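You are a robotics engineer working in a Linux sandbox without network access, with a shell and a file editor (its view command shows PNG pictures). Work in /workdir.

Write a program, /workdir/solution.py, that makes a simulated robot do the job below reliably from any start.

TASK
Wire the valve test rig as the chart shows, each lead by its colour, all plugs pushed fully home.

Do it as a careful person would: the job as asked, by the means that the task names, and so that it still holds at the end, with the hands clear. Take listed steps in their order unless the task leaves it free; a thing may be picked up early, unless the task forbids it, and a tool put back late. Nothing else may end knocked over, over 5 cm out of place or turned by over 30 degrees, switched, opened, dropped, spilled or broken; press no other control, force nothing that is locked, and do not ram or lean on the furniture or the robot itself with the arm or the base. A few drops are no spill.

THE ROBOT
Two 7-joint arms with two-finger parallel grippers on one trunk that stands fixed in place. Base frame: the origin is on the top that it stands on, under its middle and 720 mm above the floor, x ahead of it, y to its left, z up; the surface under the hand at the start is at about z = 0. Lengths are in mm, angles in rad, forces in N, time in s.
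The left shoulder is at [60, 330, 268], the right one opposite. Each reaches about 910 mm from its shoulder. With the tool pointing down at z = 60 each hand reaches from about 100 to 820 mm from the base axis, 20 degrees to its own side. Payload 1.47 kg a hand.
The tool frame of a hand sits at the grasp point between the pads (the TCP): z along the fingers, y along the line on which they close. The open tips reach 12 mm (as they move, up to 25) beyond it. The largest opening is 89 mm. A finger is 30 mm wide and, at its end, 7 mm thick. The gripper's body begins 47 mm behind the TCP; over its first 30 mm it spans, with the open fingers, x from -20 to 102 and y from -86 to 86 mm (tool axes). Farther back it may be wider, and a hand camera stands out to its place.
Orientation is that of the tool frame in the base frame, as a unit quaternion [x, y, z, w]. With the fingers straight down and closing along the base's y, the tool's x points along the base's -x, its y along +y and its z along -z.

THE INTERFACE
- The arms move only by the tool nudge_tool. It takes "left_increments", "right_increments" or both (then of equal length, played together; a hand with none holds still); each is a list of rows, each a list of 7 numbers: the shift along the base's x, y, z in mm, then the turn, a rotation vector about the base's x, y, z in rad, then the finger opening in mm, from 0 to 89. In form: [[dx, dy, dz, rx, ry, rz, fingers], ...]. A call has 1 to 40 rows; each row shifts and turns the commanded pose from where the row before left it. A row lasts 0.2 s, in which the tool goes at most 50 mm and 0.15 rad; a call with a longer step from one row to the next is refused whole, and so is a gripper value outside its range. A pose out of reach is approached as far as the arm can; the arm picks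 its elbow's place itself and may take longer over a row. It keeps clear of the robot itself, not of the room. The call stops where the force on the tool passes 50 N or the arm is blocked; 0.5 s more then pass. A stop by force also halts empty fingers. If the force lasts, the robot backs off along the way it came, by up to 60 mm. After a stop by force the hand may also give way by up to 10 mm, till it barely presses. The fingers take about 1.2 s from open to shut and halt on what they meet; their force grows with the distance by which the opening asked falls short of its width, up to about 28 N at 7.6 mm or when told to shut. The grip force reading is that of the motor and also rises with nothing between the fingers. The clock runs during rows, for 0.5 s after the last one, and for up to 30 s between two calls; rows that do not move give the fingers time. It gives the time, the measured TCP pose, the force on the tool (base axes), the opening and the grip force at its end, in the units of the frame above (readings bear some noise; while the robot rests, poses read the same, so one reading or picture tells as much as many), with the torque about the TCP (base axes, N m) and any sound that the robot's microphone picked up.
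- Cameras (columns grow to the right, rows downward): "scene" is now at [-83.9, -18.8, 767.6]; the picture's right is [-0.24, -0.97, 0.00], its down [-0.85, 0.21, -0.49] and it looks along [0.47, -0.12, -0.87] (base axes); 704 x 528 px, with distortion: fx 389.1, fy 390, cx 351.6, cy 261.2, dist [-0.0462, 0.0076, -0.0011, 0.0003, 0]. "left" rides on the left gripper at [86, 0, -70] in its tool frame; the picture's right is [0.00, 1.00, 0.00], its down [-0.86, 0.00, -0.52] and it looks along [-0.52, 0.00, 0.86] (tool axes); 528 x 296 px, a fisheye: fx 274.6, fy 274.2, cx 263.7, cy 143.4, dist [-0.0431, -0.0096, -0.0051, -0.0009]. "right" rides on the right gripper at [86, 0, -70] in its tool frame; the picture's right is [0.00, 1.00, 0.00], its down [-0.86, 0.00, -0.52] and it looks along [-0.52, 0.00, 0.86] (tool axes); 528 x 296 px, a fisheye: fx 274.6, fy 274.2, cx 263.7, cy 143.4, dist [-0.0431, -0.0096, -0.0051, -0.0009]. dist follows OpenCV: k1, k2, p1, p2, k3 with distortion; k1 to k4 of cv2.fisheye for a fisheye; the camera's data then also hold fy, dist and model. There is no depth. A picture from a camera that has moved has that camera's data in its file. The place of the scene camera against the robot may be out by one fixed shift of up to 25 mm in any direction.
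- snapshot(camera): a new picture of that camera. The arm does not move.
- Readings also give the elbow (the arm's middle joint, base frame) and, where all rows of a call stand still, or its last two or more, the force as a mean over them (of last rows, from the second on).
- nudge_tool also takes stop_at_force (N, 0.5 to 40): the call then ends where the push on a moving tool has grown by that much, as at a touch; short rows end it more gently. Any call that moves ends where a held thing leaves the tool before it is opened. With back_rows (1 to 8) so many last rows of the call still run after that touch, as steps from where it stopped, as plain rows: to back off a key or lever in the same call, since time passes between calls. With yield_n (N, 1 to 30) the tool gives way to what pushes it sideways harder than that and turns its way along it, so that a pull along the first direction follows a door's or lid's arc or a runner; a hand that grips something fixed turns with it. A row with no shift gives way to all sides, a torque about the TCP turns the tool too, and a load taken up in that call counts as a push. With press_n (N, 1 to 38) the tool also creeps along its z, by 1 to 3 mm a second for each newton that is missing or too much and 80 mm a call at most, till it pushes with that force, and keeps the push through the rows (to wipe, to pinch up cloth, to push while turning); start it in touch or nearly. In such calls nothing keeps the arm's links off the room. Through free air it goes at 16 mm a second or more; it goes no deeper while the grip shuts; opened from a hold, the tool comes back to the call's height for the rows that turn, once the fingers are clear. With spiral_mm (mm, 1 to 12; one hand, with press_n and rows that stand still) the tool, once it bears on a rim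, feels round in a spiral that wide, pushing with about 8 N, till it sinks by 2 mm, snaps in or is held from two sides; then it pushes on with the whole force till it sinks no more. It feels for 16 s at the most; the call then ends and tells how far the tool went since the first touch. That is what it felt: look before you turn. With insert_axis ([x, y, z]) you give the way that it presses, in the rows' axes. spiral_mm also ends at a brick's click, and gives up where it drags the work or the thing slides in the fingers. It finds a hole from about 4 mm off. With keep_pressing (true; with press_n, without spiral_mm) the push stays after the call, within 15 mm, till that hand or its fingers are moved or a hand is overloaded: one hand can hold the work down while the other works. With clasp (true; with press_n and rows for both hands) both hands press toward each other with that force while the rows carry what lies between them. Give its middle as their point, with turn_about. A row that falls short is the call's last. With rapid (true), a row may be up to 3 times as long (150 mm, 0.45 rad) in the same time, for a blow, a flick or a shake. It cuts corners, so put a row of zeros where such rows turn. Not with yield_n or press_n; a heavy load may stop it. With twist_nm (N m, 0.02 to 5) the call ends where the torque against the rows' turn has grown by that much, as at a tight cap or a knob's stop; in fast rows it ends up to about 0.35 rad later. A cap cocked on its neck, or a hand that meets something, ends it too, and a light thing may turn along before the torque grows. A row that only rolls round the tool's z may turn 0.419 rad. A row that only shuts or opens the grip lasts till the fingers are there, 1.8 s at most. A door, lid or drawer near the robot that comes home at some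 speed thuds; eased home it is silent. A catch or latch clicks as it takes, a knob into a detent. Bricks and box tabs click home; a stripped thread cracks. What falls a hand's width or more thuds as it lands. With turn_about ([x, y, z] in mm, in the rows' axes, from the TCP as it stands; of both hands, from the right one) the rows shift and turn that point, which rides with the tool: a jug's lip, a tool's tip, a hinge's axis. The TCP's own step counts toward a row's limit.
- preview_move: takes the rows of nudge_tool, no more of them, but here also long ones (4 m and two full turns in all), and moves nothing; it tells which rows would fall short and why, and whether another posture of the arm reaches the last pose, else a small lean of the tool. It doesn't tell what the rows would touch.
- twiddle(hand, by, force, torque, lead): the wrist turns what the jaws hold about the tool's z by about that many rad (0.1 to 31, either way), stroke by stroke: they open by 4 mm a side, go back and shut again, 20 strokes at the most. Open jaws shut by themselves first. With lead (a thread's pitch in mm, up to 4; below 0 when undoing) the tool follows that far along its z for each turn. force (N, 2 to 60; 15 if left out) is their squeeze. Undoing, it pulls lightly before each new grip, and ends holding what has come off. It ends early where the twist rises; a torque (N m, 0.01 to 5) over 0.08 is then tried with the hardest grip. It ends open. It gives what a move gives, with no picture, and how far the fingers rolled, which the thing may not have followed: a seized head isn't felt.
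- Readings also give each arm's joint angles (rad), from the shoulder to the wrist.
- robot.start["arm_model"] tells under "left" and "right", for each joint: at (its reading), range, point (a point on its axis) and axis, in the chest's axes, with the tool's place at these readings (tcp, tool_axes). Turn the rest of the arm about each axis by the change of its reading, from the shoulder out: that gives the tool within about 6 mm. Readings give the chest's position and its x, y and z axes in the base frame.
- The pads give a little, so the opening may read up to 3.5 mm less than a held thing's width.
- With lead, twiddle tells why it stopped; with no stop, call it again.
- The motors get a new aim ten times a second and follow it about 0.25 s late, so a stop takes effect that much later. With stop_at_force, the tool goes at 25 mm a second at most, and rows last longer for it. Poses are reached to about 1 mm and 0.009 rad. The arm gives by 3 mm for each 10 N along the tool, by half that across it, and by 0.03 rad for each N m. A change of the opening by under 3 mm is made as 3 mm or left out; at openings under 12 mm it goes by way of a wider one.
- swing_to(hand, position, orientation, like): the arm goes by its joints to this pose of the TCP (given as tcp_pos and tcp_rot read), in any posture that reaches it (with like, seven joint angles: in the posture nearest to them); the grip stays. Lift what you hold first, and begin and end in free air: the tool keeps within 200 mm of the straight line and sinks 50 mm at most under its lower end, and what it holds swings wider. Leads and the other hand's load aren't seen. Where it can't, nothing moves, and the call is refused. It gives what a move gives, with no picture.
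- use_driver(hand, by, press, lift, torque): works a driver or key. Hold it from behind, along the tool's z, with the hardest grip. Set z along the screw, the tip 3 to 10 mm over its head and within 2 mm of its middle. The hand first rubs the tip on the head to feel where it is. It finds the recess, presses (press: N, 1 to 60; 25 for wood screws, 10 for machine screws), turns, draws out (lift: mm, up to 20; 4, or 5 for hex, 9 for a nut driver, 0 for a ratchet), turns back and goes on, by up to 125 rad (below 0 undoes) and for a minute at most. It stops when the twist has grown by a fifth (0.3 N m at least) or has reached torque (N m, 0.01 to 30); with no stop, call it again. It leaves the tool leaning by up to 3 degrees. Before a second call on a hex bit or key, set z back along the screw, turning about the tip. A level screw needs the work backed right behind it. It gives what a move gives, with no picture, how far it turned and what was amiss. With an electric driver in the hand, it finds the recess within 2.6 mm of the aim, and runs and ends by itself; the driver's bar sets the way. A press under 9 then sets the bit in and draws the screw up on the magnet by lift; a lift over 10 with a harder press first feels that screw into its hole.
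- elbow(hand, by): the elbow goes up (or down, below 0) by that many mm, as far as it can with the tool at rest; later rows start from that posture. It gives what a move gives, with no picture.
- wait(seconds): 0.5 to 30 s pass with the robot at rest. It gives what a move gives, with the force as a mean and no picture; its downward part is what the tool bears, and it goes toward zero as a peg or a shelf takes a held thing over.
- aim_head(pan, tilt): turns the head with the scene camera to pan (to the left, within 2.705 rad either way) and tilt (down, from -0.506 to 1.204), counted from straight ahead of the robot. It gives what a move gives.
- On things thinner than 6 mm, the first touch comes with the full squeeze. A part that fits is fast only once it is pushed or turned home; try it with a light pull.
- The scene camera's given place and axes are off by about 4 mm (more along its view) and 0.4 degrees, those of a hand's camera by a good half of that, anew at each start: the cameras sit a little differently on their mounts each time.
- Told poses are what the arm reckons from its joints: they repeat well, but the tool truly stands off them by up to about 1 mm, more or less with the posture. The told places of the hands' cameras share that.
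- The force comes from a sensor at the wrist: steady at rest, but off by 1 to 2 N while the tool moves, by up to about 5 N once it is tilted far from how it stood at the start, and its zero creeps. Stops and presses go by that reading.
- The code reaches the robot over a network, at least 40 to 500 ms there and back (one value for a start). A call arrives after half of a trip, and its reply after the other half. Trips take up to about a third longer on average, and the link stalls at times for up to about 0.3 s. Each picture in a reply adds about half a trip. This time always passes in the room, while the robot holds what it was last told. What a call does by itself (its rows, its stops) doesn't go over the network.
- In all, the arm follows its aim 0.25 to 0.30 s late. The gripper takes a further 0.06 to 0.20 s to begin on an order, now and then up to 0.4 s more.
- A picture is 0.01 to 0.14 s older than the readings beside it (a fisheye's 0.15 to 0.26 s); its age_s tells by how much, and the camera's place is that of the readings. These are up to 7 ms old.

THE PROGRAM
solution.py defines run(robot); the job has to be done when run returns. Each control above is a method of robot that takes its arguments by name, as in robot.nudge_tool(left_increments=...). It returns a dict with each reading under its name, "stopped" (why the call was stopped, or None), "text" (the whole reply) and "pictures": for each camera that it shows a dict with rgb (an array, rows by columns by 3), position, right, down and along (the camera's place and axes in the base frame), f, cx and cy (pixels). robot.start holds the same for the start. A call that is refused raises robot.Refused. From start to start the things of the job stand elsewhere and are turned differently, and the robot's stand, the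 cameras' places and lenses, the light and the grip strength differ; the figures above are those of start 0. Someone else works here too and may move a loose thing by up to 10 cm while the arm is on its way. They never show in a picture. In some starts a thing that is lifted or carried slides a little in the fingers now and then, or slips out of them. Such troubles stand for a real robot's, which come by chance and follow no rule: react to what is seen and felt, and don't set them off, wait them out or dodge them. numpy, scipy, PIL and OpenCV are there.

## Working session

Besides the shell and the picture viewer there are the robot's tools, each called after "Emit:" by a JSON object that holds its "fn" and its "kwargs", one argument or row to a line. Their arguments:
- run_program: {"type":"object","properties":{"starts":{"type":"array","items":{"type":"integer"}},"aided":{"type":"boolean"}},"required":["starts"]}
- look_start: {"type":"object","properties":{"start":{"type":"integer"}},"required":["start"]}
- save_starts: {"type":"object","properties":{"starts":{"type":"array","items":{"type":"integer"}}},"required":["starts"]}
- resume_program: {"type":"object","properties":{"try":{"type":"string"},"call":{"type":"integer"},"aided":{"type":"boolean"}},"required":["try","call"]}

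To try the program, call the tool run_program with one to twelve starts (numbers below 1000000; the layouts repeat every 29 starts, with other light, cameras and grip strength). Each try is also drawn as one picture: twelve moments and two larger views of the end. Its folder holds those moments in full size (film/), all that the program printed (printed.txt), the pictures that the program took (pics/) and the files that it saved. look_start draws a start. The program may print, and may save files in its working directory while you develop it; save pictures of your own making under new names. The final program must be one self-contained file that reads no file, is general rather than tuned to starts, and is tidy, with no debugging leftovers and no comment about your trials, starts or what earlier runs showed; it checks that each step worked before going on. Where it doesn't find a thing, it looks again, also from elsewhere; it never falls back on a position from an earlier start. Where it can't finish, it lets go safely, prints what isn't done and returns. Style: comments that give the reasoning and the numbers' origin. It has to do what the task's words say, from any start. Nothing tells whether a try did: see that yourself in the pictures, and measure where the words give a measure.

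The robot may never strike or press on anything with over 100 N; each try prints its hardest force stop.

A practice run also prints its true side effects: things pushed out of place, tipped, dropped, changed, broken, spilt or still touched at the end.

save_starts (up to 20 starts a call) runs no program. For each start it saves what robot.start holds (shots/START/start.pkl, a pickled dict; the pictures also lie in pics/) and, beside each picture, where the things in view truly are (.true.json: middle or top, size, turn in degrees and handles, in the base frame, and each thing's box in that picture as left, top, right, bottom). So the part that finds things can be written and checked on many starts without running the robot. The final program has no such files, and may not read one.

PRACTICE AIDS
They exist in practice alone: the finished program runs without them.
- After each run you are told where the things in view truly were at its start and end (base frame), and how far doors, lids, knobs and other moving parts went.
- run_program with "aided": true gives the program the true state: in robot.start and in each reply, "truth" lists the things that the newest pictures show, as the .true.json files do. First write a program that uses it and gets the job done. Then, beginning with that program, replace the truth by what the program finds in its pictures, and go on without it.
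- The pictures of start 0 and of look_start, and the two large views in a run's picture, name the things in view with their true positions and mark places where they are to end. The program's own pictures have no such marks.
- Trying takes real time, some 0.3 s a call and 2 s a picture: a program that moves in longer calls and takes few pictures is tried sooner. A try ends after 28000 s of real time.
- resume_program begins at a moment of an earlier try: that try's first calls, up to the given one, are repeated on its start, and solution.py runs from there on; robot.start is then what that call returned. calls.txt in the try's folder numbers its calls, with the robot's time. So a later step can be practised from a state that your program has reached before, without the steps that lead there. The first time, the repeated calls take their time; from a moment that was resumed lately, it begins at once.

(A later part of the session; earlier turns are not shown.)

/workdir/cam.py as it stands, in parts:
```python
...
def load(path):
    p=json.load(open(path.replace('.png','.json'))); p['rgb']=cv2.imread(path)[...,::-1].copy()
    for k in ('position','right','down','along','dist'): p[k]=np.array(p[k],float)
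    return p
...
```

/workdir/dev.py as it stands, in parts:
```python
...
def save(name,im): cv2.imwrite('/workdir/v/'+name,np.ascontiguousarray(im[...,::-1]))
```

```bash
cd /workdir && ls && ls src runs && cat src/a_base.py src/b_cam.py src/c_rig.py
```

```text
cam.py
dev.py
kin.py
mont.py
pics
runs
shots
solution.py
src
start0
t2.py
t3.py
t4.py
t5.py
t6.py
t7.py
t8.py
t_ba.py
t_cal.py
v
zoom.py
runs:
002_start1
004_start0
005_start0
006_start0
006_start2
007_start0
008_start0
009_start0
010_start0
011_start0
012_start0
012_start1
012_start2
012_start3
012_start4
012_start5
012_start6
012_start7
012_start8
012_start9
013_start0

src:
a_base.py
b_cam.py
c_rig.py
x_collect.py
x_exp1.py
x_exp2.py
x_exp3.py
from functools import cached_property
from itertools import permutations

import cv2
import numpy as np
from scipy import ndimage, optimize, sparse
from scipy.sparse import csgraph
from scipy.spatial.transform import Rotation

HANDS = ("left", "right")
SIDE = {"left": 1.0, "right": -1.0}
X, Y, Z = np.eye(3)


def vec(*values):
    return np.array(values, float)


def unit(v):
    return v / np.linalg.norm(v, axis=-1, keepdims=True)


def wrap(angle):
    return (angle + np.pi) % (2 * np.pi) - np.pi


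def turn(axis, angle):
    """Rotation matrix about a unit axis; a stack of them for an array of angles."""
    return Rotation.from_rotvec(np.multiply.outer(angle, axis)).as_matrix()


def heading(yaw):
    return vec(np.cos(yaw), np.sin(yaw), 0.0)


def tool_axes(yaw, tilt, roll=0.0):
    """Tool frame for a plug that points along yaw: the fingers close across it and lean
    forward by tilt, the camera is behind it, and roll leans the hand about the plug."""
    return turn(Z, yaw) @ turn(X, roll) @ turn(Y, -tilt) @ np.diag([-1.0, 1.0, -1.0])


# ---------------------------------------------------------------------------- kinematics

# Link offsets with all joints at zero, read off robot.start["arm_model"]. The joints turn
# about z, y, z, y, z, y, z; on the left arm the z joints count the other way.
UPPER_ARM = vec(52.5, 0.0, 293.0)
FOREARM = vec(-77.5, 0.0, 342.5)
WRIST_TO_TCP = vec(-76.0, 0.0, 246.9)
JOINT_LOW = vec(-3.054, -2.024, -3.054, -0.052, -3.054, -1.658, -3.054)
JOINT_HIGH = vec(3.054, 2.059, 3.054, 3.159, 3.054, 3.106, 3.054)


def shoulder(hand):
    return vec(60.0, 330.0 * SIDE[hand], 268.0)


def forward(hand, joints):
    """Elbow, wrist, TCP and tool axes for rows of seven joint angles."""
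    q = np.atleast_2d(joints) * np.where(np.arange(7) % 2, 1.0, -SIDE[hand])
    frame = turn(Z, q[:, 0]) @ turn(Y, q[:, 1]) @ turn(Z, q[:, 2])
    elbow = shoulder(hand) + frame @ UPPER_ARM
    frame = frame @ turn(Y, q[:, 3])
    wrist = elbow + frame @ FOREARM
    frame = frame @ turn(Z, q[:, 4]) @ turn(Y, q[:, 5])
    return elbow, wrist, wrist + frame @ WRIST_TO_TCP, frame @ turn(Z, q[:, 6] + np.pi)


def postures(hand, tcp, axes, step=0.05):
    """All postures that reach a pose, sampled over the last joint. That joint fixes the wrist
    point, the wrist's distance fixes the elbow's bend, and the arm then swivels about the
    shoulder-wrist line until the axes of joints 5 and 6 are square."""
    sign = -SIDE[hand]
    q7 = np.arange(-2.95, 2.951, step)
    frame6 = axes @ turn(Z, -np.pi - sign * q7)
    line = tcp - frame6 @ WRIST_TO_TCP - shoulder(hand)
    a, b = np.linalg.norm(UPPER_ARM), np.linalg.norm(FOREARM)
    cos_bend = ((line ** 2).sum(1) - a * a - b * b) / (2 * a * b)
    q4 = (np.arccos(np.clip(cos_bend, -1, 1)) + np.arctan2(UPPER_ARM[0], UPPER_ARM[2])
          - np.arctan2(FOREARM[0], FOREARM[2]))
    bend = turn(Y, q4)
    along, local = unit(line), unit(UPPER_ARM + bend @ FOREARM)
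    normal = np.cross(local, Y)
    axis5, axis6 = bend[:, :, 2], frame6[:, :, 1]
    lengthwise = (axis6 * along).sum(1)
    e1 = unit(axis6 - lengthwise[:, None] * along)
    cos_swivel = (-(axis5 * local).sum(1) * lengthwise
                  / ((axis5 * normal).sum(1) * (axis6 * e1).sum(1)))
    solvable = (abs(cos_bend) < 1) & (abs(cos_swivel) < 1)
    sin_swivel = np.sqrt(np.clip(1 - cos_swivel ** 2, 0, 1))
    found = []
    for way in (1, -1):
        n = cos_swivel[:, None] * e1 + way * sin_swivel[:, None] * np.cross(along, e1)
        frame3 = (np.stack([along, np.cross(n, along), n], 2)
                  @ np.stack([local, np.broadcast_to(Y, local.shape), normal], 1))
        rest = (frame3 @ bend).transpose(0, 2, 1) @ frame6
        for lean in (1, -1):
            q = np.stack([sign * np.arctan2(lean * frame3[:, 1, 2], lean * frame3[:, 0, 2]),
                          lean * np.arccos(np.clip(frame3[:, 2, 2], -1, 1)),
                          sign * np.arctan2(lean * frame3[:, 2, 1], -lean * frame3[:, 2, 0]),
                          q4,
                          sign * np.arctan2(-rest[:, 0, 1], rest[:, 1, 1]),
                          np.arctan2(-rest[:, 2, 0], rest[:, 2, 2]),
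                          q7], 1)
            found.append(q[solvable & ((q > JOINT_LOW + 0.04) & (q < JOINT_HIGH - 0.04)).all(1)])
    return np.concatenate(found)


# ------------------------------------------------------------------------------- pictures

def sample(image, pixels):
    """Bilinear values of an image at an array of (column, row) pairs."""
    flat = pixels.reshape(-1, 2).astype(np.float32)
    grid = np.resize(flat, (len(flat) // 1024 + 1, 1024, 2))      # remap limits both sides
    values = cv2.remap(image, grid, None, cv2.INTER_LINEAR, borderMode=cv2.BORDER_REPLICATE)
    return values.reshape((-1,) + image.shape[2:])[:len(flat)].reshape(
        pixels.shape[:-1] + image.shape[2:])


def ramp(value, none, full):
    return np.clip((value - none) / (full - none), 0, 1)


def grid(*ranges):
    """All combinations of the ranges' values, one to a row."""
    return np.stack(np.meshgrid(*ranges, indexing="ij"), -1).reshape(-1, len(ranges)).astype(float)


def climb(score, start, steps, rounds=4):
    """Local maximum of a vectorised score, by ever finer grids of five values to an axis."""
    best, offsets = np.array(start, float), grid(*[np.arange(-2, 3)] * len(steps)) * steps
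    for _ in range(rounds):
        values = score(best + offsets)
        best, offsets = best + offsets[values.argmax()], offsets / 2
    return best, values.max()


class View:
    """A picture with its camera. mount is a shift and a turn that correct the camera's told
    place, in its own axes; hand is (TCP, tool axes, opening) if it rides on a gripper."""

    def __init__(self, picture, mount=None, hand=None):
        self.picture, self.hand = picture, hand
        self.position = np.array(picture["position"], float)
        self.axes = np.array([picture["right"], picture["down"], picture["along"]], float).T
        if mount is not None:
            self.position = self.position + self.axes @ mount[:3]
            self.axes = self.axes @ Rotation.from_rotvec(mount[3:]).as_matrix()

    def project(self, points):
        x, y, z = np.moveaxis((points - self.position) @ self.axes, -1, 0)
        lens, k = self.picture, self.picture["dist"]
        r = np.maximum(np.hypot(x, y), 1e-9)
        angle = np.minimum(np.arctan2(r, z), 1.25)
        if lens["model"] == "fisheye":
            t = angle * angle
            scale = angle * (1 + t * (k[0] + t * (k[1] + t * (k[2] + t * k[3])))) / r
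        else:
            t = np.tan(angle) ** 2
            scale = np.sqrt(t) * (1 + t * (k[0] + t * k[1])) / r
        return np.stack([lens["cx"] + lens["f"] * x * scale,
                         lens["cy"] + lens["fy"] * y * scale], -1)

    def pixel_size(self, points):
        return np.linalg.norm(points - self.position, axis=-1) / self.picture["f"]

    @cached_property
    def clear(self):
        """1 where the picture shows the room: inside its edge and not behind the own fingers."""
        rows, columns = np.shape(self.picture["rgb"])[:2]
        mask = np.zeros((rows, columns), np.uint8)
        mask[1:-1, 1:-1] = 1
        if self.hand is not None:
            # The fisheye's image circle ends at 0.96 of its focal length.
            v, u = np.mgrid[:rows, :columns]
            mask[np.hypot(u - self.picture["cx"], v - self.picture["cy"])
                 > 0.94 * self.picture["f"]] = 0
            tcp, axes, opening = self.hand
            tip = finger_tip(opening)
            for side in (1, -1):
                # Fingertip, finger and knuckle: reach outward, and ends behind the tip.
                for wide, near, far in ((8.5, -0.5, 20), (14.5, 13, 50), (33, 48, 62), (52, 60, 85)):
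                    corners = grid((-15.5, 0, 15.5), (-0.3, wide), (tip - near, tip - far))
                    corners = (corners + Y * opening / 2) * (1, side, 1)
                    outline = np.round(self.project(tcp + corners @ axes.T)).astype(np.int32)
                    cv2.fillConvexPoly(mask, cv2.convexHull(outline), 0)
        return mask.astype(np.float32)

    @cached_property
    def paint(self):
        """How much each pixel has of each lead's colour, and of the bare mat. Colours are log
        ratios to the green mat, which cancels light and cast: red/green is +1.5 on red, -0.6 on
        teal and +0.33 on anything grey, blue/green is -1.3 on yellow. Each ramp passes one half
        where the lead covers half a pixel."""
        rgb = cv2.GaussianBlur(np.asarray(self.picture["rgb"], np.float32), (0, 0), 0.7) + 4
        r, g, b = np.moveaxis(rgb, -1, 0)
        green = (g > 1.18 * r) & (g > 1.08 * b) & (g > 30)
        if green.sum() < 200:
            green = g > 0
        u, v = (np.log(c / g) - np.median(np.log(c / g)[green]) for c in (r, b))
        mat = ramp(np.hypot(u, v), 0.16, 0.08)
        # The mat's brightness nearby tells a black lead from a shadow.
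        light = ((cv2.GaussianBlur(g * mat, (0, 0), 9) + 0.01 * np.median(g[green]))
                 / (cv2.GaussianBlur(mat, (0, 0), 9) + 0.01))
        grey = np.minimum(ramp(u, 0.62, 0.42), ramp(v, -0.15, -0.03))
        maps = {"red": np.minimum(ramp(u, 0.42, 0.86), ramp(v, -0.6, -0.3)),
                "teal": np.minimum(ramp(u, -0.1, -0.38), ramp(v, -0.08, 0.04)),
                "yellow": ramp(v, -0.25, -0.9),
                "black": np.minimum.reduce([ramp(g / light, 0.88, 0.52), ramp(u, 0.0, 0.13), grey]),
                "dark line": np.minimum.reduce([ramp(g / light, 0.95, 0.72), ramp(u, -0.08, 0.0),
                                                ramp(u, 0.36, 0.26), grey]),
                "mat": mat}
        return {name: (shade * self.clear).astype(np.float32) for name, shade in maps.items()}

    def shade(self, colour, points):
        return sample(self.paint[colour], self.project(points))

    def shows(self, points):
        return sample(self.clear, self.project(points)) > 0.5


def finger_tip(opening):
    """How far the fingertips stand beyond the TCP: they swing on links 55 mm long."""
    return np.sqrt(55.0 ** 2 - (opening / 2 - 9.0) ** 2) - 30.0


def calibrate_mount(views):
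    """The correction of a hand camera's place that fits the outline of its own open fingers.
    The brightest of several pictures gives the dark fingers a light ground all round."""
    tcp, axes, opening = views[-1].hand
    picture, half = views[-1].picture, opening / 2
    bright = np.max([np.asarray(view.picture["rgb"], np.float32)[..., 1] for view in views], 0)
    # Straight edges of a finger in the tool frame: from, to, outward, number of points.
    edges = (((15, half + 2, 10.8), (15, half + 5.5, 10.8), Z, 6),
             ((15, half + 7.15, 10), (15, half + 7.15, -1), Y, 10),
             ((15, half + 8.1, -8), (15, half + 8.1, -21), Y, 10),
             ((11, half, 11.47), (-11, half, 11.47), Z, 14),
             ((-14.95, half, 6), (-14.95, half, -15), -X, 14))
    points, outward, along = np.moveaxis(np.array(
        [np.array([point, out, unit(np.subtract(b, a))]) * (1, side, 1) @ axes.T
         for side in (1, -1) for a, b, out, count in edges for point in np.linspace(a, b, count)]),
        1, 0)
    points = points + tcp
    told = View(picture)
    pixels = told.project(points)
    normal = unit(told.project(points + 0.1 * along) - pixels)[:, ::-1] * (1, -1)
    normal *= np.sign((normal * (told.project(points + 0.1 * outward) - pixels)).sum(1))[:, None]

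    # Coarse: the shift in the picture and along the view with dark inside and light outside.
    shifts, logs, best = grid(np.arange(-20, 21), np.arange(-20, 21)), np.log(bright + 15), -np.inf
    for depth in np.arange(-9, 9.1, 1.5):
        at = View(picture, vec(0, 0, depth, 0, 0, 0)).project(points) + shifts[:, None]
        inside = sample(logs, at - 2 * normal)
        fit = (np.minimum(sample(logs, at + 2 * normal) - inside, 0.7) - inside).mean(1)
        if fit.max() > best:
            best, pixels = fit.max(), at[fit.argmax()]
            mount = np.r_[-0.4 * shifts[fit.argmax()], depth, 0, 0, 0]     # 0.4 mm to a pixel

    # Fine: each edge to a fraction of a pixel, weighed against the told place's accuracy.
    across = np.arange(-4, 4.01, 0.25)
    for _ in range(3):
        profile = sample(bright, pixels[:, None] + across[:, None] * normal[:, None])
        dark, light = profile[:, :5].mean(1), profile[:, -5:].mean(1)
        share = np.clip((profile - dark[:, None]) / np.maximum(light - dark, 1)[:, None], -0.1, 1.1)
        edge = pixels + (4.125 - 0.25 * share.sum(1))[:, None] * normal

        def misfit(guess):
            off = ((View(picture, guess).project(points) - edge) * normal).sum(1)
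            return np.r_[off * (light - dark > 25) / 0.5, guess[:3] / 3, guess[3:] / 0.004]

        mount = optimize.least_squares(misfit, mount, loss="soft_l1",
                                       x_scale=[1, 1, 1, 0.01, 0.01, 0.01]).x
        pixels = View(picture, mount).project(points)
    return mount


# ------------------------------------------------------------------------------- the rig

# Sockets as (place along the rig from the controller's middle, to the left; lead colour).
SOCKETS = {
    "LIGHT POWER": (315.0, "teal"), "VALVE A DRIVE": (227.5, "black"),
    "VALVE A HEAT": (182.5, "red"), "HEAT A": (112.5, "red"), "LIGHT": (67.5, "teal"),
    "DRIVE A": (22.5, "black"), "HEAT B": (-22.5, "red"), "DRIVE B": (-67.5, "black"),
    "TRIGGER": (-112.5, "yellow"), "VALVE B HEAT": (-182.5, "red"),
    "VALVE B DRIVE": (-227.5, "black"), "CAMERA TRIGGER": (-315.0, "yellow"),
}
# The chart: controller socket, and the unit's port that its lead goes to.
CHART = (("DRIVE A", "VALVE A DRIVE"), ("DRIVE B", "VALVE B DRIVE"), ("HEAT A", "VALVE A HEAT"),
         ("HEAT B", "VALVE B HEAT"), ("LIGHT", "LIGHT POWER"), ("TRIGGER", "CAMERA TRIGGER"))
SOCKET_HEIGHT, DISC_RADIUS = 40.0, 11.0

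# Fixed things as boxes (low corner, high corner) in the rig's frame.
FIXTURES = np.array([
    [[0, 280, 0], [60, 350, 88]],            # light
    [[0, 158, 0], [60, 252, 122]],           # valve A
    [[22, 168, 0], [50, 240, 190]],          # its syringe and knob
    [[0, -137, 0], [100, 137, 103]],         # controller
    [[0, -252, 0], [60, -158, 122]],         # valve B
    [[22, -242, 0], [50, -170, 190]],        # its syringe and knob
    [[0, -350, 0], [60, -280, 130]],         # camera
    [[110, -215, 0], [300, 215, 500]],       # chart
    [[290, -900, 0], [900, 900, 2000]],      # wall behind
    [[-900, -900, 0], [900, -595, 2000]],    # wall on the right
    [[-300, 640, 0], [300, 1200, 60]],       # work on the next bench
    [[-60, 740, 0], [300, 1200, 400]],       # its chart
], float)
PLATE = np.array([[[-13, -385, 0], [110, 385, 6]]], float)      # the units stand on it
MAT = np.array([[-420, -590], [150, 590]], float)               # where a plug may lie


class Rig:
    """The rig's frame: origin on the table under the middle of the controller's face,
    x into the sockets."""

    def __init__(self, x, y, yaw=0.0):
        self.origin, self.yaw, self.axes = vec(x, y, 0.0), yaw, turn(Z, yaw)
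        self.inward = self.axes[:, 0]

    def to_base(self, points):
        return self.origin + np.asarray(points, float) @ self.axes.T

    def from_base(self, points):
        return (points - self.origin) @ self.axes

    def socket(self, name):
        return self.to_base([0.0, SOCKETS[name][0], SOCKET_HEIGHT])


def disc_contrast(view, places, edge):
    """For rows of (x, y, z, yaw) of the rig: the summed contrast of the eight coloured socket
    discs, between rings that run edge mm inside and outside their rims."""
    angle = np.arange(12) * np.pi / 6
    ring = np.multiply.outer([DISC_RADIUS - edge, DISC_RADIUS + edge],
                             [np.cos(angle), np.sin(angle)]).transpose(1, 0, 2)
    x, y, z, yaw = places.T[:, :, None, None]
    total = 0
    for offset, colour in SOCKETS.values():
        if colour != "black":
            along = offset + ring[0]
            points = np.stack([x - along * np.sin(yaw), y + along * np.cos(yaw),
                               z + SOCKET_HEIGHT + ring[1]], -1)
            shade = view.shade(colour, points).mean(-1)
            total = total + shade[:, 0] - shade[:, 1]
    return total


def find_rig(views, near=None):
    """The rig that fits the socket discs in these views best, or None if few of them fit."""
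    def fit(edge):
        return lambda places: sum(disc_contrast(view, np.insert(places, 2, 0, 1), edge)
                                  for view in views)

    if near is None:
        places = grid(np.arange(300, 520, 5), np.arange(-340, 260, 5), [0])
    else:
        places = grid(*[np.arange(-45, 46, 3)] * 2, [0]) + np.r_[near.origin[:2], near.yaw]
    best, score = climb(fit(4), places[fit(4)(places).argmax()], (2, 2, 0.015), 2)
    if score < 1.8:
        return None
    return Rig(*climb(fit(1.5), best, (1, 1, 0.006))[0])


def scene_mount(picture, rig):
    """The shift of the scene camera's place that puts the socket discs where the rig is."""
    view = View(picture)

    def fit(edge):
        return lambda places: disc_contrast(view, np.insert(places, 3, rig.yaw, 1), edge)

    places = rig.origin + grid(*[np.arange(-36, 37, 4)] * 3)
    seen = climb(fit(2.5), places[fit(4)(places).argmax()], (2, 2, 2), 3)[0]
    return np.r_[(rig.origin - seen) @ view.axes, 0, 0, 0]
```

```bash
cd /workdir && cat dev.py t8.py mont.py zoom.py && nproc && free -g
```

```text
import pickle,glob,json,sys,time
for f in sorted(glob.glob('/workdir/src/[a-w]_*.py')): exec(compile(open(f).read(),f,'exec'))
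np.set_printoptions(precision=2,suppress=True,linewidth=190)
def hand_of(r,h): return np.array(r[h+'_tcp_pos']),Rotation.from_quat(r[h+'_tcp_rot']).as_matrix(),r[h+'_opening']
def load12(s):
    D=pickle.load(open(f'/workdir/runs/012_start{s}/views.pkl','rb')); st=pickle.load(open(f'/workdir/shots/{s}/start.pkl','rb'))
    M={'scene':None}
    for h in HANDS:
        M[h]=calibrate_mount([View(st['pictures'][h],hand=hand_of(st,h))]+[View(v['pic'],hand=hand_of(v['r'],h)) for v in D if v['cam']==h and v['tag']=='park'])
    V={(v['tag'],v['cam']):View(v['pic'],M[v['cam']],None if v['cam']=='scene' else hand_of(v['r'],v['cam'])) for v in D}
    T={(t['name'].split()[0],tuple(t['centre'])) for v in D for t in v['truth'] if 'plug' in t['name']}
    return V,M,T
def painted(v):
    p=v.paint
    im=p['red'][...,None]*vec(255,0,0)+p['teal'][...,None]*vec(0,200,255)+p['yellow'][...,None]*vec(255,255,0)+p['black'][...,None]*vec(255,255,255)+p['mat'][...,None]*vec(0,60,0)+(1-v.clear)[...,None]*vec(70,0,70)
    return np.clip(im,0,255).astype('u1')
def save(name,im): cv2.imwrite('/workdir/v/'+name,np.ascontiguousarray(im[...,::-1]))
exec(open('dev.py').read())
out={}
for s in range(10):
    V,M,T=load12(s); t=time.time()
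    r0=find_rig([V['park','scene']]); r1=find_rig([V['park',h] for h in HANDS],r0); r2=find_rig([V['panel','left']],r1)
    m=scene_mount(V['park','scene'].picture,r2)
    f=lambda r: None if r is None else np.r_[r.origin[:2],np.degrees(r.yaw)]
    sc=[disc_contrast(V[k],np.r_[r.origin,r.yaw][None],4)[0] for k,r in ((('park','scene'),r0),(('park','left'),r1),(('park','right'),r1),(('panel','left'),r2))]
    print(s,f(r0),f(r1),f(r2),m[:3],np.array(sc),round(time.time()-t,1))
    out[s]=(np.r_[r2.origin[:2],r2.yaw],m)
pickle.dump(out,open('rigs12.pkl','wb'))
import sys,cv2,numpy as np
def mont(files,out,cols=3,scale=1,crop=None):
    ims=[]
    for f in files:
        im=cv2.imread(f)
        if crop: im=im[crop[1]:crop[3],crop[0]:crop[2]]
        im=cv2.resize(im,None,fx=scale,fy=scale,interpolation=cv2.INTER_CUBIC)
        cv2.putText(im,f.split('/')[-1][:-4],(4,14),0,0.5,(0,255,255),1)
        ims.append(im)
    h=max(i.shape[0] for i in ims); w=max(i.shape[1] for i in ims)
    ims=[cv2.copyMakeBorder(i,0,h-i.shape[0],0,w-i.shape[1],0) for i in ims]
    while len(ims)%cols: ims.append(np.zeros_like(ims[0]))
    cv2.imwrite(out,np.vstack([np.hstack(ims[i:i+cols]) for i in range(0,len(ims),cols)]))
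if __name__=='__main__':
    mont(sys.argv[4:],sys.argv[1],int(sys.argv[2]),float(sys.argv[3]))
import sys,cv2,numpy as np
# zoom.py out x0 y0 x1 y1 scale cols files...
out=sys.argv[1]; x0,y0,x1,y1,s,cols=map(int,sys.argv[2:8]); ims=[]
for f in sys.argv[8:]:
    im=cv2.imread(f)[y0:y1,x0:x1].astype(np.float32)
    im=(255*np.clip(im/np.percentile(im,99.5),0,1)**0.7).astype(np.uint8)
    im=cv2.resize(im,None,fx=s,fy=s,interpolation=cv2.INTER_CUBIC)
    cv2.putText(im,f.split('/')[-3][:3]+'/'+f.split('/')[-1][:3],(4,14),0,0.5,(0,255,255),1); ims.append(im)
while len(ims)%cols: ims.append(np.zeros_like(ims[0]))
cv2.imwrite(out,np.vstack([np.hstack(ims[i:i+cols]) for i in range(0,len(ims),cols)]))
2
               total        used        free      shared  buff/cache   available
Mem:               3           0           3           0           0           3
Swap:              0           0           0
```

```bash
cd /workdir && cat solution.py | sed -n '/^# -* the rig/,$p' | head -420
```

```text
# ---------------------------------------------------------------------- the rig and leads

# Sockets as (place along the rig from the controller's middle, to the left; lead colour).
SOCKETS = {
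    "LIGHT POWER": (315.0, "teal"), "VALVE A DRIVE": (227.5, "black"),
    "VALVE A HEAT": (182.5, "red"), "HEAT A": (112.5, "red"), "LIGHT": (67.5, "teal"),
    "DRIVE A": (22.5, "black"), "HEAT B": (-22.5, "red"), "DRIVE B": (-67.5, "black"),
    "TRIGGER": (-112.5, "yellow"), "VALVE B HEAT": (-182.5, "red"),
    "VALVE B DRIVE": (-227.5, "black"), "CAMERA TRIGGER": (-315.0, "yellow"),
}
# The chart: controller socket, and the unit's port that its lead goes to.
CHART = (("DRIVE A", "VALVE A DRIVE"), ("DRIVE B", "VALVE B DRIVE"), ("HEAT A", "VALVE A HEAT"),
         ("HEAT B", "VALVE B HEAT"), ("LIGHT", "LIGHT POWER"), ("TRIGGER", "CAMERA TRIGGER"))
SOCKET_HEIGHT = 38.0
DISC_RADIUS = 11.0
# A plug is a black cone, a round body and a pin; its place is the middle of the body.
CONE, BODY = 10.0, 28.0
RADIUS = {"red": 7.0, "teal": 7.0, "yellow": 7.0, "black": 8.0}
PIN = {"red": 10.0, "teal": 14.0, "yellow": 14.0, "black": 30.0}


class Rig:
    """The rig's frame: origin on the table under the middle of the controller's face,
    x into the sockets."""

    def __init__(self, x, y, yaw=0.0):
        self.origin, self.yaw, self.axes = vec(x, y, 0.0), yaw, turn(Z, yaw)

    def to_base(self, points):
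        return self.origin + np.asarray(points, float) @ self.axes.T

    def from_base(self, points):
        return (points - self.origin) @ self.axes

    def socket(self, name):
        return self.to_base([0.0, SOCKETS[name][0], SOCKET_HEIGHT])


# Fixed things as boxes (low corner, high corner) in the rig's frame.
FIXTURES = np.array([
    [[0, 280, 0], [60, 348, 86]],            # light
    [[0, 158, 0], [60, 252, 120]],           # valve A
    [[22, 165, 0], [50, 200, 190]],          # its syringe
    [[0, -137, 0], [100, 137, 102]],         # controller
    [[0, -252, 0], [60, -158, 120]],         # valve B
    [[22, -245, 0], [50, -210, 190]],        # its syringe
    [[0, -348, 0], [60, -280, 125]],         # camera
    [[110, -215, 0], [300, 215, 500]],       # chart
    [[290, -900, 0], [900, 900, 2000]],      # wall behind
    [[-900, -900, 0], [900, -595, 2000]],    # wall on the right
    [[-300, 640, 0], [300, 1200, 60]],       # work on the next bench
    [[-60, 740, 0], [300, 1200, 400]],       # its chart
], float)
MAST = np.array([[[-120, -50, 0], [45, 50, 900]]], float)


def box_distance(points, boxes):
    gap = np.maximum(boxes[:, 0] - points[..., None, :], points[..., None, :] - boxes[:, 1])
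    return np.linalg.norm(np.maximum(gap, 0), axis=-1).min(-1)


def segment_distance(points, a, b):
    along = np.clip(((points - a) * (b - a)).sum(-1) / ((b - a) ** 2).sum(-1), 0, 1)
    return np.linalg.norm(points - a - along[..., None] * (b - a), axis=-1)


# The hand with its fingers nearly shut, as balls (x, y, z, radius) in the tool frame.
HAND_BALLS = np.array(
    [[x, y, z, 8] for x in (-7, 7) for y, z in ((-14, 17), (14, 17), (-17, -5), (17, -5))]
    + [[0, y, -28, 16] for y in (-22, 22)]
    + [[0, y, z, 19] for y in (-35, 0, 35) for z in (-60, -80)]
    + [[0, y, -115, 36] for y in (-14, 14)]
    + [[-44, y, -104, 15] for y in (-12, 12)]             # connector box
    + [[88, 0, -72, 24], [0, 0, -165, 48]], float)        # camera, flange


def hand_gap(rig, tcp, axes):
    """Least distance from the hand to the fixtures, the mast and the arms' columns."""
    balls = tcp[..., None, :] + HAND_BALLS[:, :3] @ np.swapaxes(axes, -1, -2)
    gap = np.minimum(box_distance(rig.from_base(balls), FIXTURES), box_distance(balls, MAST) - 10)
    for hand in HANDS:
        top = shoulder(hand)
        gap = np.minimum(gap, segment_distance(balls, top * (1, 1, 0), top) - 80)
        gap = np.minimum(gap, np.linalg.norm(balls - top, axis=-1) - 125)
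    return (gap - HAND_BALLS[:, 3]).min(-1)


def arm_gap(rig, hand, joints):
    """Least distance from the arm's links to the room, the mast and the other arm's column."""
    elbow, wrist, tcp, axes = forward(hand, joints)
    head = tcp - WRIST_TO_TCP[2] * axes[:, :, 2]
    balls = np.stack([elbow, (shoulder(hand) + elbow) / 2, (2 * elbow + wrist) / 3,
                      (elbow + 2 * wrist) / 3, wrist, head], 1)
    top = shoulder(hand) * (1, -1, 1)
    gap = np.minimum(box_distance(rig.from_base(balls), FIXTURES), box_distance(balls, MAST))
    gap = np.minimum(gap, segment_distance(balls, top * (1, 1, 0), top) - 110)
    gap[:, 4:] = np.minimum(gap[:, 4:], segment_distance(
        balls[:, 4:], shoulder(hand) * (1, 1, 0), shoulder(hand)) - 90)
    return (np.minimum(gap, balls[..., 2] - 80) - (100, 85, 70, 60, 60, 50)).min(1)


def posture_cost(rig, hand, joints):
    """Low for an upright elbow with room around it and no joint near its end."""
    gap = arm_gap(rig, hand, joints)
    margin = np.minimum(joints - JOINT_LOW, JOINT_HIGH - joints)
    margin[:, 3] *= 3           # the elbow works close to its end all over this table
    cost = (6 * np.maximum(0.5 - margin, 0) ** 2 / 0.25).sum(1) / 3
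    cost += ((566 - forward(hand, joints)[0][:, 2]) / 120) ** 2
    cost += 3 * np.maximum(1 - gap / 50, 0) ** 2 + 0.1 * (joints[:, [0, 2, 4]] ** 2).sum(1)
    return np.where(gap > 0, cost, np.inf)


def plan_postures(rig, hand, poses, start=None):
    """The cheapest chain of postures through closely spaced poses, without a jump of any joint:
    (cost, postures), or None. With start, the chain goes on from those joint angles."""
    layers, links = [], []
    total, last = (None, None) if start is None else (np.zeros(1), np.atleast_2d(start))
    for tcp, axes in poses:
        options = postures(hand, tcp, axes)
        cost = posture_cost(rig, hand, options) if len(options) else np.zeros(0)
        options, cost = options[np.isfinite(cost)], cost[np.isfinite(cost)]
        if not len(options):
            return None
        if last is None:
            total = cost
            links.append(None)
        else:
            step = abs(options[:, None] - last[None])
            way = total + np.where(step.max(2) < 0.9, 2 * (step ** 2).sum(2), np.inf)
            links.append(way.argmin(1))
            total = way.min(1) + cost
        layers.append(options)
        last = options
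    if not np.isfinite(total.min()):
        return None
    index, chain = total.argmin(), []
    for options, link in zip(layers[::-1], links[::-1]):
        chain.append(options[index])
        index = index if link is None else link[index]
    return total.min() / len(poses), chain[::-1]

np.set_printoptions(precision=1,suppress=True,linewidth=200)
LOG=open('log.txt','w')
def log(*a): print(*a,file=LOG,flush=True)
def run(robot):
    st={'r':robot.start}; d=np.radians; rig=Rig(423.7,-137.6)
    def cur(h): r=st['r']; return np.array(r[h+'_tcp_pos'])
    def swing(h,p,R):
        Q=postures(h,p,R); c=posture_cost(rig,h,Q)+(Q[:,6]>0.8)*20+(abs(Q[:,4])>1.7)*20
        st['r']=robot.swing_to(hand=h,position=[float(v) for v in p],orientation=Rotation.from_matrix(R).as_quat().tolist(),like=Q[c.argmin()].tolist())
    def move(h,dd,op,step=20,**kw):
        n=int(np.ceil(np.linalg.norm(dd)/step)) or 1
        st['r']=robot.nudge_tool(**{h+'_increments':[list(dd/n)+[0,0,0,op]]*n},**kw); return st['r']
    def probe(h,tag,p,R,op,dist):
        swing(h,p,R); move(h,0*X,op)
        r=move(h,dist*X,op,step=2,stop_at_force=2.5)
        log(tag,(cur(h)-rig.origin),bool(r['stopped']),r[h+'_force'])
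        move(h,p-cur(h),op)
    swing('left',vec(280,300,450),tool_axes(d(20),d(-20)))
    h='right'
    swing(h,vec(300,-150,200),tool_axes(d(-90),0))
    for z in (125,110,95,80,70,60,45): probe(h,'side ctrl',vec(345,-150,z),tool_axes(d(-90),0),24,70)
    probe(h,'side ctrl closed',vec(345,-150,45),tool_axes(d(-90),0),0,70)
    move(h,60*Z,24)
    for z in (45,): probe(h,'side valve',vec(345,-345,z),tool_axes(d(-90),0),24,70)
    move(h,vec(-30,0,80),0)
    for name,y in (('heatB',-182.5),('driveB',-227.5),('cam',-315),('ctrl',-112.5)):
        for t in (0,6,12):
            try: probe(h,f'{name} tilt {t}',vec(360,-137.6+y,61+15*np.sin(d(t))-3),tool_axes(0,d(t)),14,60)
            except Exception as e: log(name,t,str(e)[:80])
    move(h,vec(-30,0,80),0); swing(h,vec(280,-330,450),tool_axes(d(-20),d(-20)))
    h='left'
    for name,y in (('heatA',182.5),('driveA',227.5),('light',315)):
        swing(h,vec(330,-137.6+y,140),tool_axes(0,0))
        for t in (0,6,12):
            try: probe(h,f'{name} tilt {t}',vec(360,-137.6+y,61+15*np.sin(d(t))-3),tool_axes(0,d(t)),14,60)
            except Exception as e: log(name,t,str(e)[:80])
```

View /workdir/start0/pics/000_scene.png

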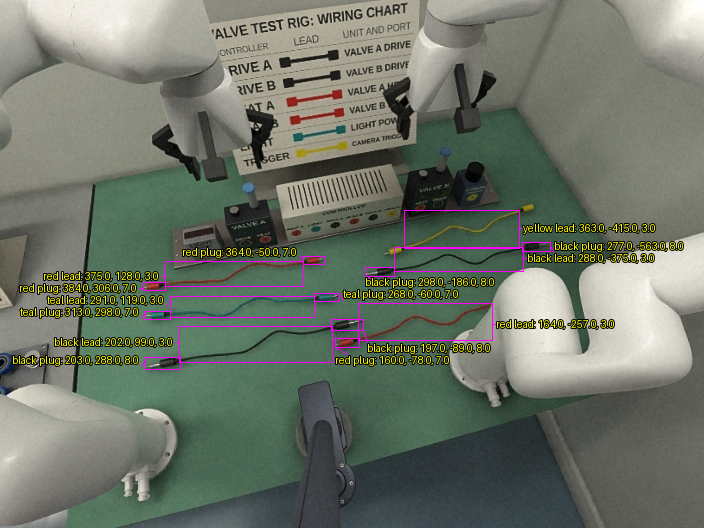

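```bash
cd /workdir && cat > m1.py <<'E'
exec(open('dev.py').read())
ims=[]
for s in (1,2,3,4,5,6):
    D=pickle.load(open(f'/workdir/runs/012_start{s}/views.pkl','rb'))
    im=[v for v in D if v['tag']=='park' and v['cam']=='scene'][0]['pic']['rgb']
    im=np.array(im)[:480].copy(); cv2.putText(im,str(s),(5,20),0,0.7,(255,255,0),2); ims.append(im)
save('m.png',np.vstack([np.hstack(ims[i:i+2]) for i in range(0,6,2)]))
E
python3 m1.py; cat src/x_collect.py; cat src/x_exp2.py
```

```text
import pickle
def run(robot):
    st={'r':robot.start}; d=np.radians; rig=Rig(380,100); out=[]
    def swing(h,p,R):
        p=np.array(p,float); Q=postures(h,p,R); c=posture_cost(Rig(450,-100),h,Q)+(Q[:,6]>0.8)*20
        try: st['r']=robot.swing_to(hand=h,position=p.tolist(),orientation=Rotation.from_matrix(R).as_quat().tolist(),like=Q[c.argmin()].tolist())
        except robot.Refused as e: print('refused',h,p,e)
        if st['r']['stopped']: print(st['r']['stopped'][:100])
    def snap(c,tag):
        s=robot.snapshot(camera=c); r=st['r']
        out.append(dict(tag=tag,cam=c,pic=s['pictures'][c],truth=s.get('truth'),r={k:v for k,v in r.items() if k.startswith(c)}))
    def still(op): st['r']=robot.nudge_tool(left_increments=[[0]*6+[op]]*2,right_increments=[[0]*6+[op]]*2)
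    r=st['r']; rows={}
    for h in HANDS:
        p=np.array(r[h+'_tcp_pos']); dd=vec(min(p[0],280),p[1],420)-p; rows[h+'_increments']=[list(dd/8)+[0,0,0,89]]*8
    st['r']=robot.nudge_tool(**rows)
    for h in sorted(HANDS,key=lambda h:SIDE[h]*r[h+'_tcp_pos'][1]): swing(h,[280,280*SIDE[h],450],tool_axes(d(20)*SIDE[h],d(-20)))
    st['r']=robot.aim_head(pan=0.0,tilt=1.15)
    for c in ('scene',)+HANDS: snap(c,'park')
    for h in HANDS: swing(h,[250,-65+160*SIDE[h],190],tool_axes(0,d(10)))
    still(26)
    for h in HANDS: snap(h,'panel')
    for h in HANDS: swing(h,[250,-65+160*SIDE[h],260],tool_axes(0,d(-25)))
    still(26)
    for h in HANDS: snap(h,'inner')
    for h in HANDS: swing(h,[300,-30+330*SIDE[h],260],tool_axes(d(50)*SIDE[h],d(-10)))
    still(26)
    for h in HANDS: snap(h,'outer')
    pickle.dump(out,open('views.pkl','wb'))

np.set_printoptions(precision=2,suppress=True,linewidth=200)
LOG=open('log.txt','w')
def log(*a): print(*a,file=LOG,flush=True)
def run(robot):
    h=HAND
    def err(r): return Rotation.from_matrix(Rotation.from_quat(r[h+'_tcp_rot']).as_matrix()@tool_axes(0,np.radians(12)).T).as_rotvec()
    def rep(tag,r):
        log(tag,r['time'],np.array(r[h+'_tcp_pos']),'F',r[h+'_force'],'w',(err(r)*1000).round(0),r[h+'_opening'],r.get('heard',''),(r['stopped'] or '')[28:70],r.get('the %s tool went since the first touch'%h,''))
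        return r
    def step(d,op=0,hold=2,n=1,w=(0,0,0),**kw):
        return rep(str(np.round(d,1)),robot.nudge_tool(**{h+'_increments':[[float(v)/n for v in list(d)+list(w)]+[op]]*n+[[0]*6+[op]]*hold},**kw))
    def truth(): log([ (t['name'],t['centre']) for t in robot.snapshot(camera=h).get('truth',[]) if 'teal plug' in t['name'] and t['centre'][2]>25])
    r=step((0,0,0))
    p=np.array(r[h+'_tcp_pos'])
    r=step(np.round((0,AIM[0]-p[1],AIM[1]-p[2]),1).tolist()); truth()
    r=step((10,0,0),n=20,hold=0,stop_at_force=2); truth()
    r=step((0,0,0),n=3,hold=0,press_n=8,spiral_mm=4,insert_axis=[1,0,0]); truth()
    r=step((0,0,0))
    for k in range(N):
        F=np.array(r[h+'_force'])
        r=step((2,.3*F[1],.3*F[2]),w=-.6*err(r))
        if abs(r[h+'_force'][0])>36 or r.get('heard'): break
    truth()
    r=step((-8,0,0)); r=step((-2,0,0)); r=step((-2,0,0)); r=step((-2,0,0)); r=step((-2,0,0))
    r=step((0,0,0),op=22); r=step((0,0,30),op=22); truth()
HAND='left'; AIM=(176.9,61.4); N=30
```

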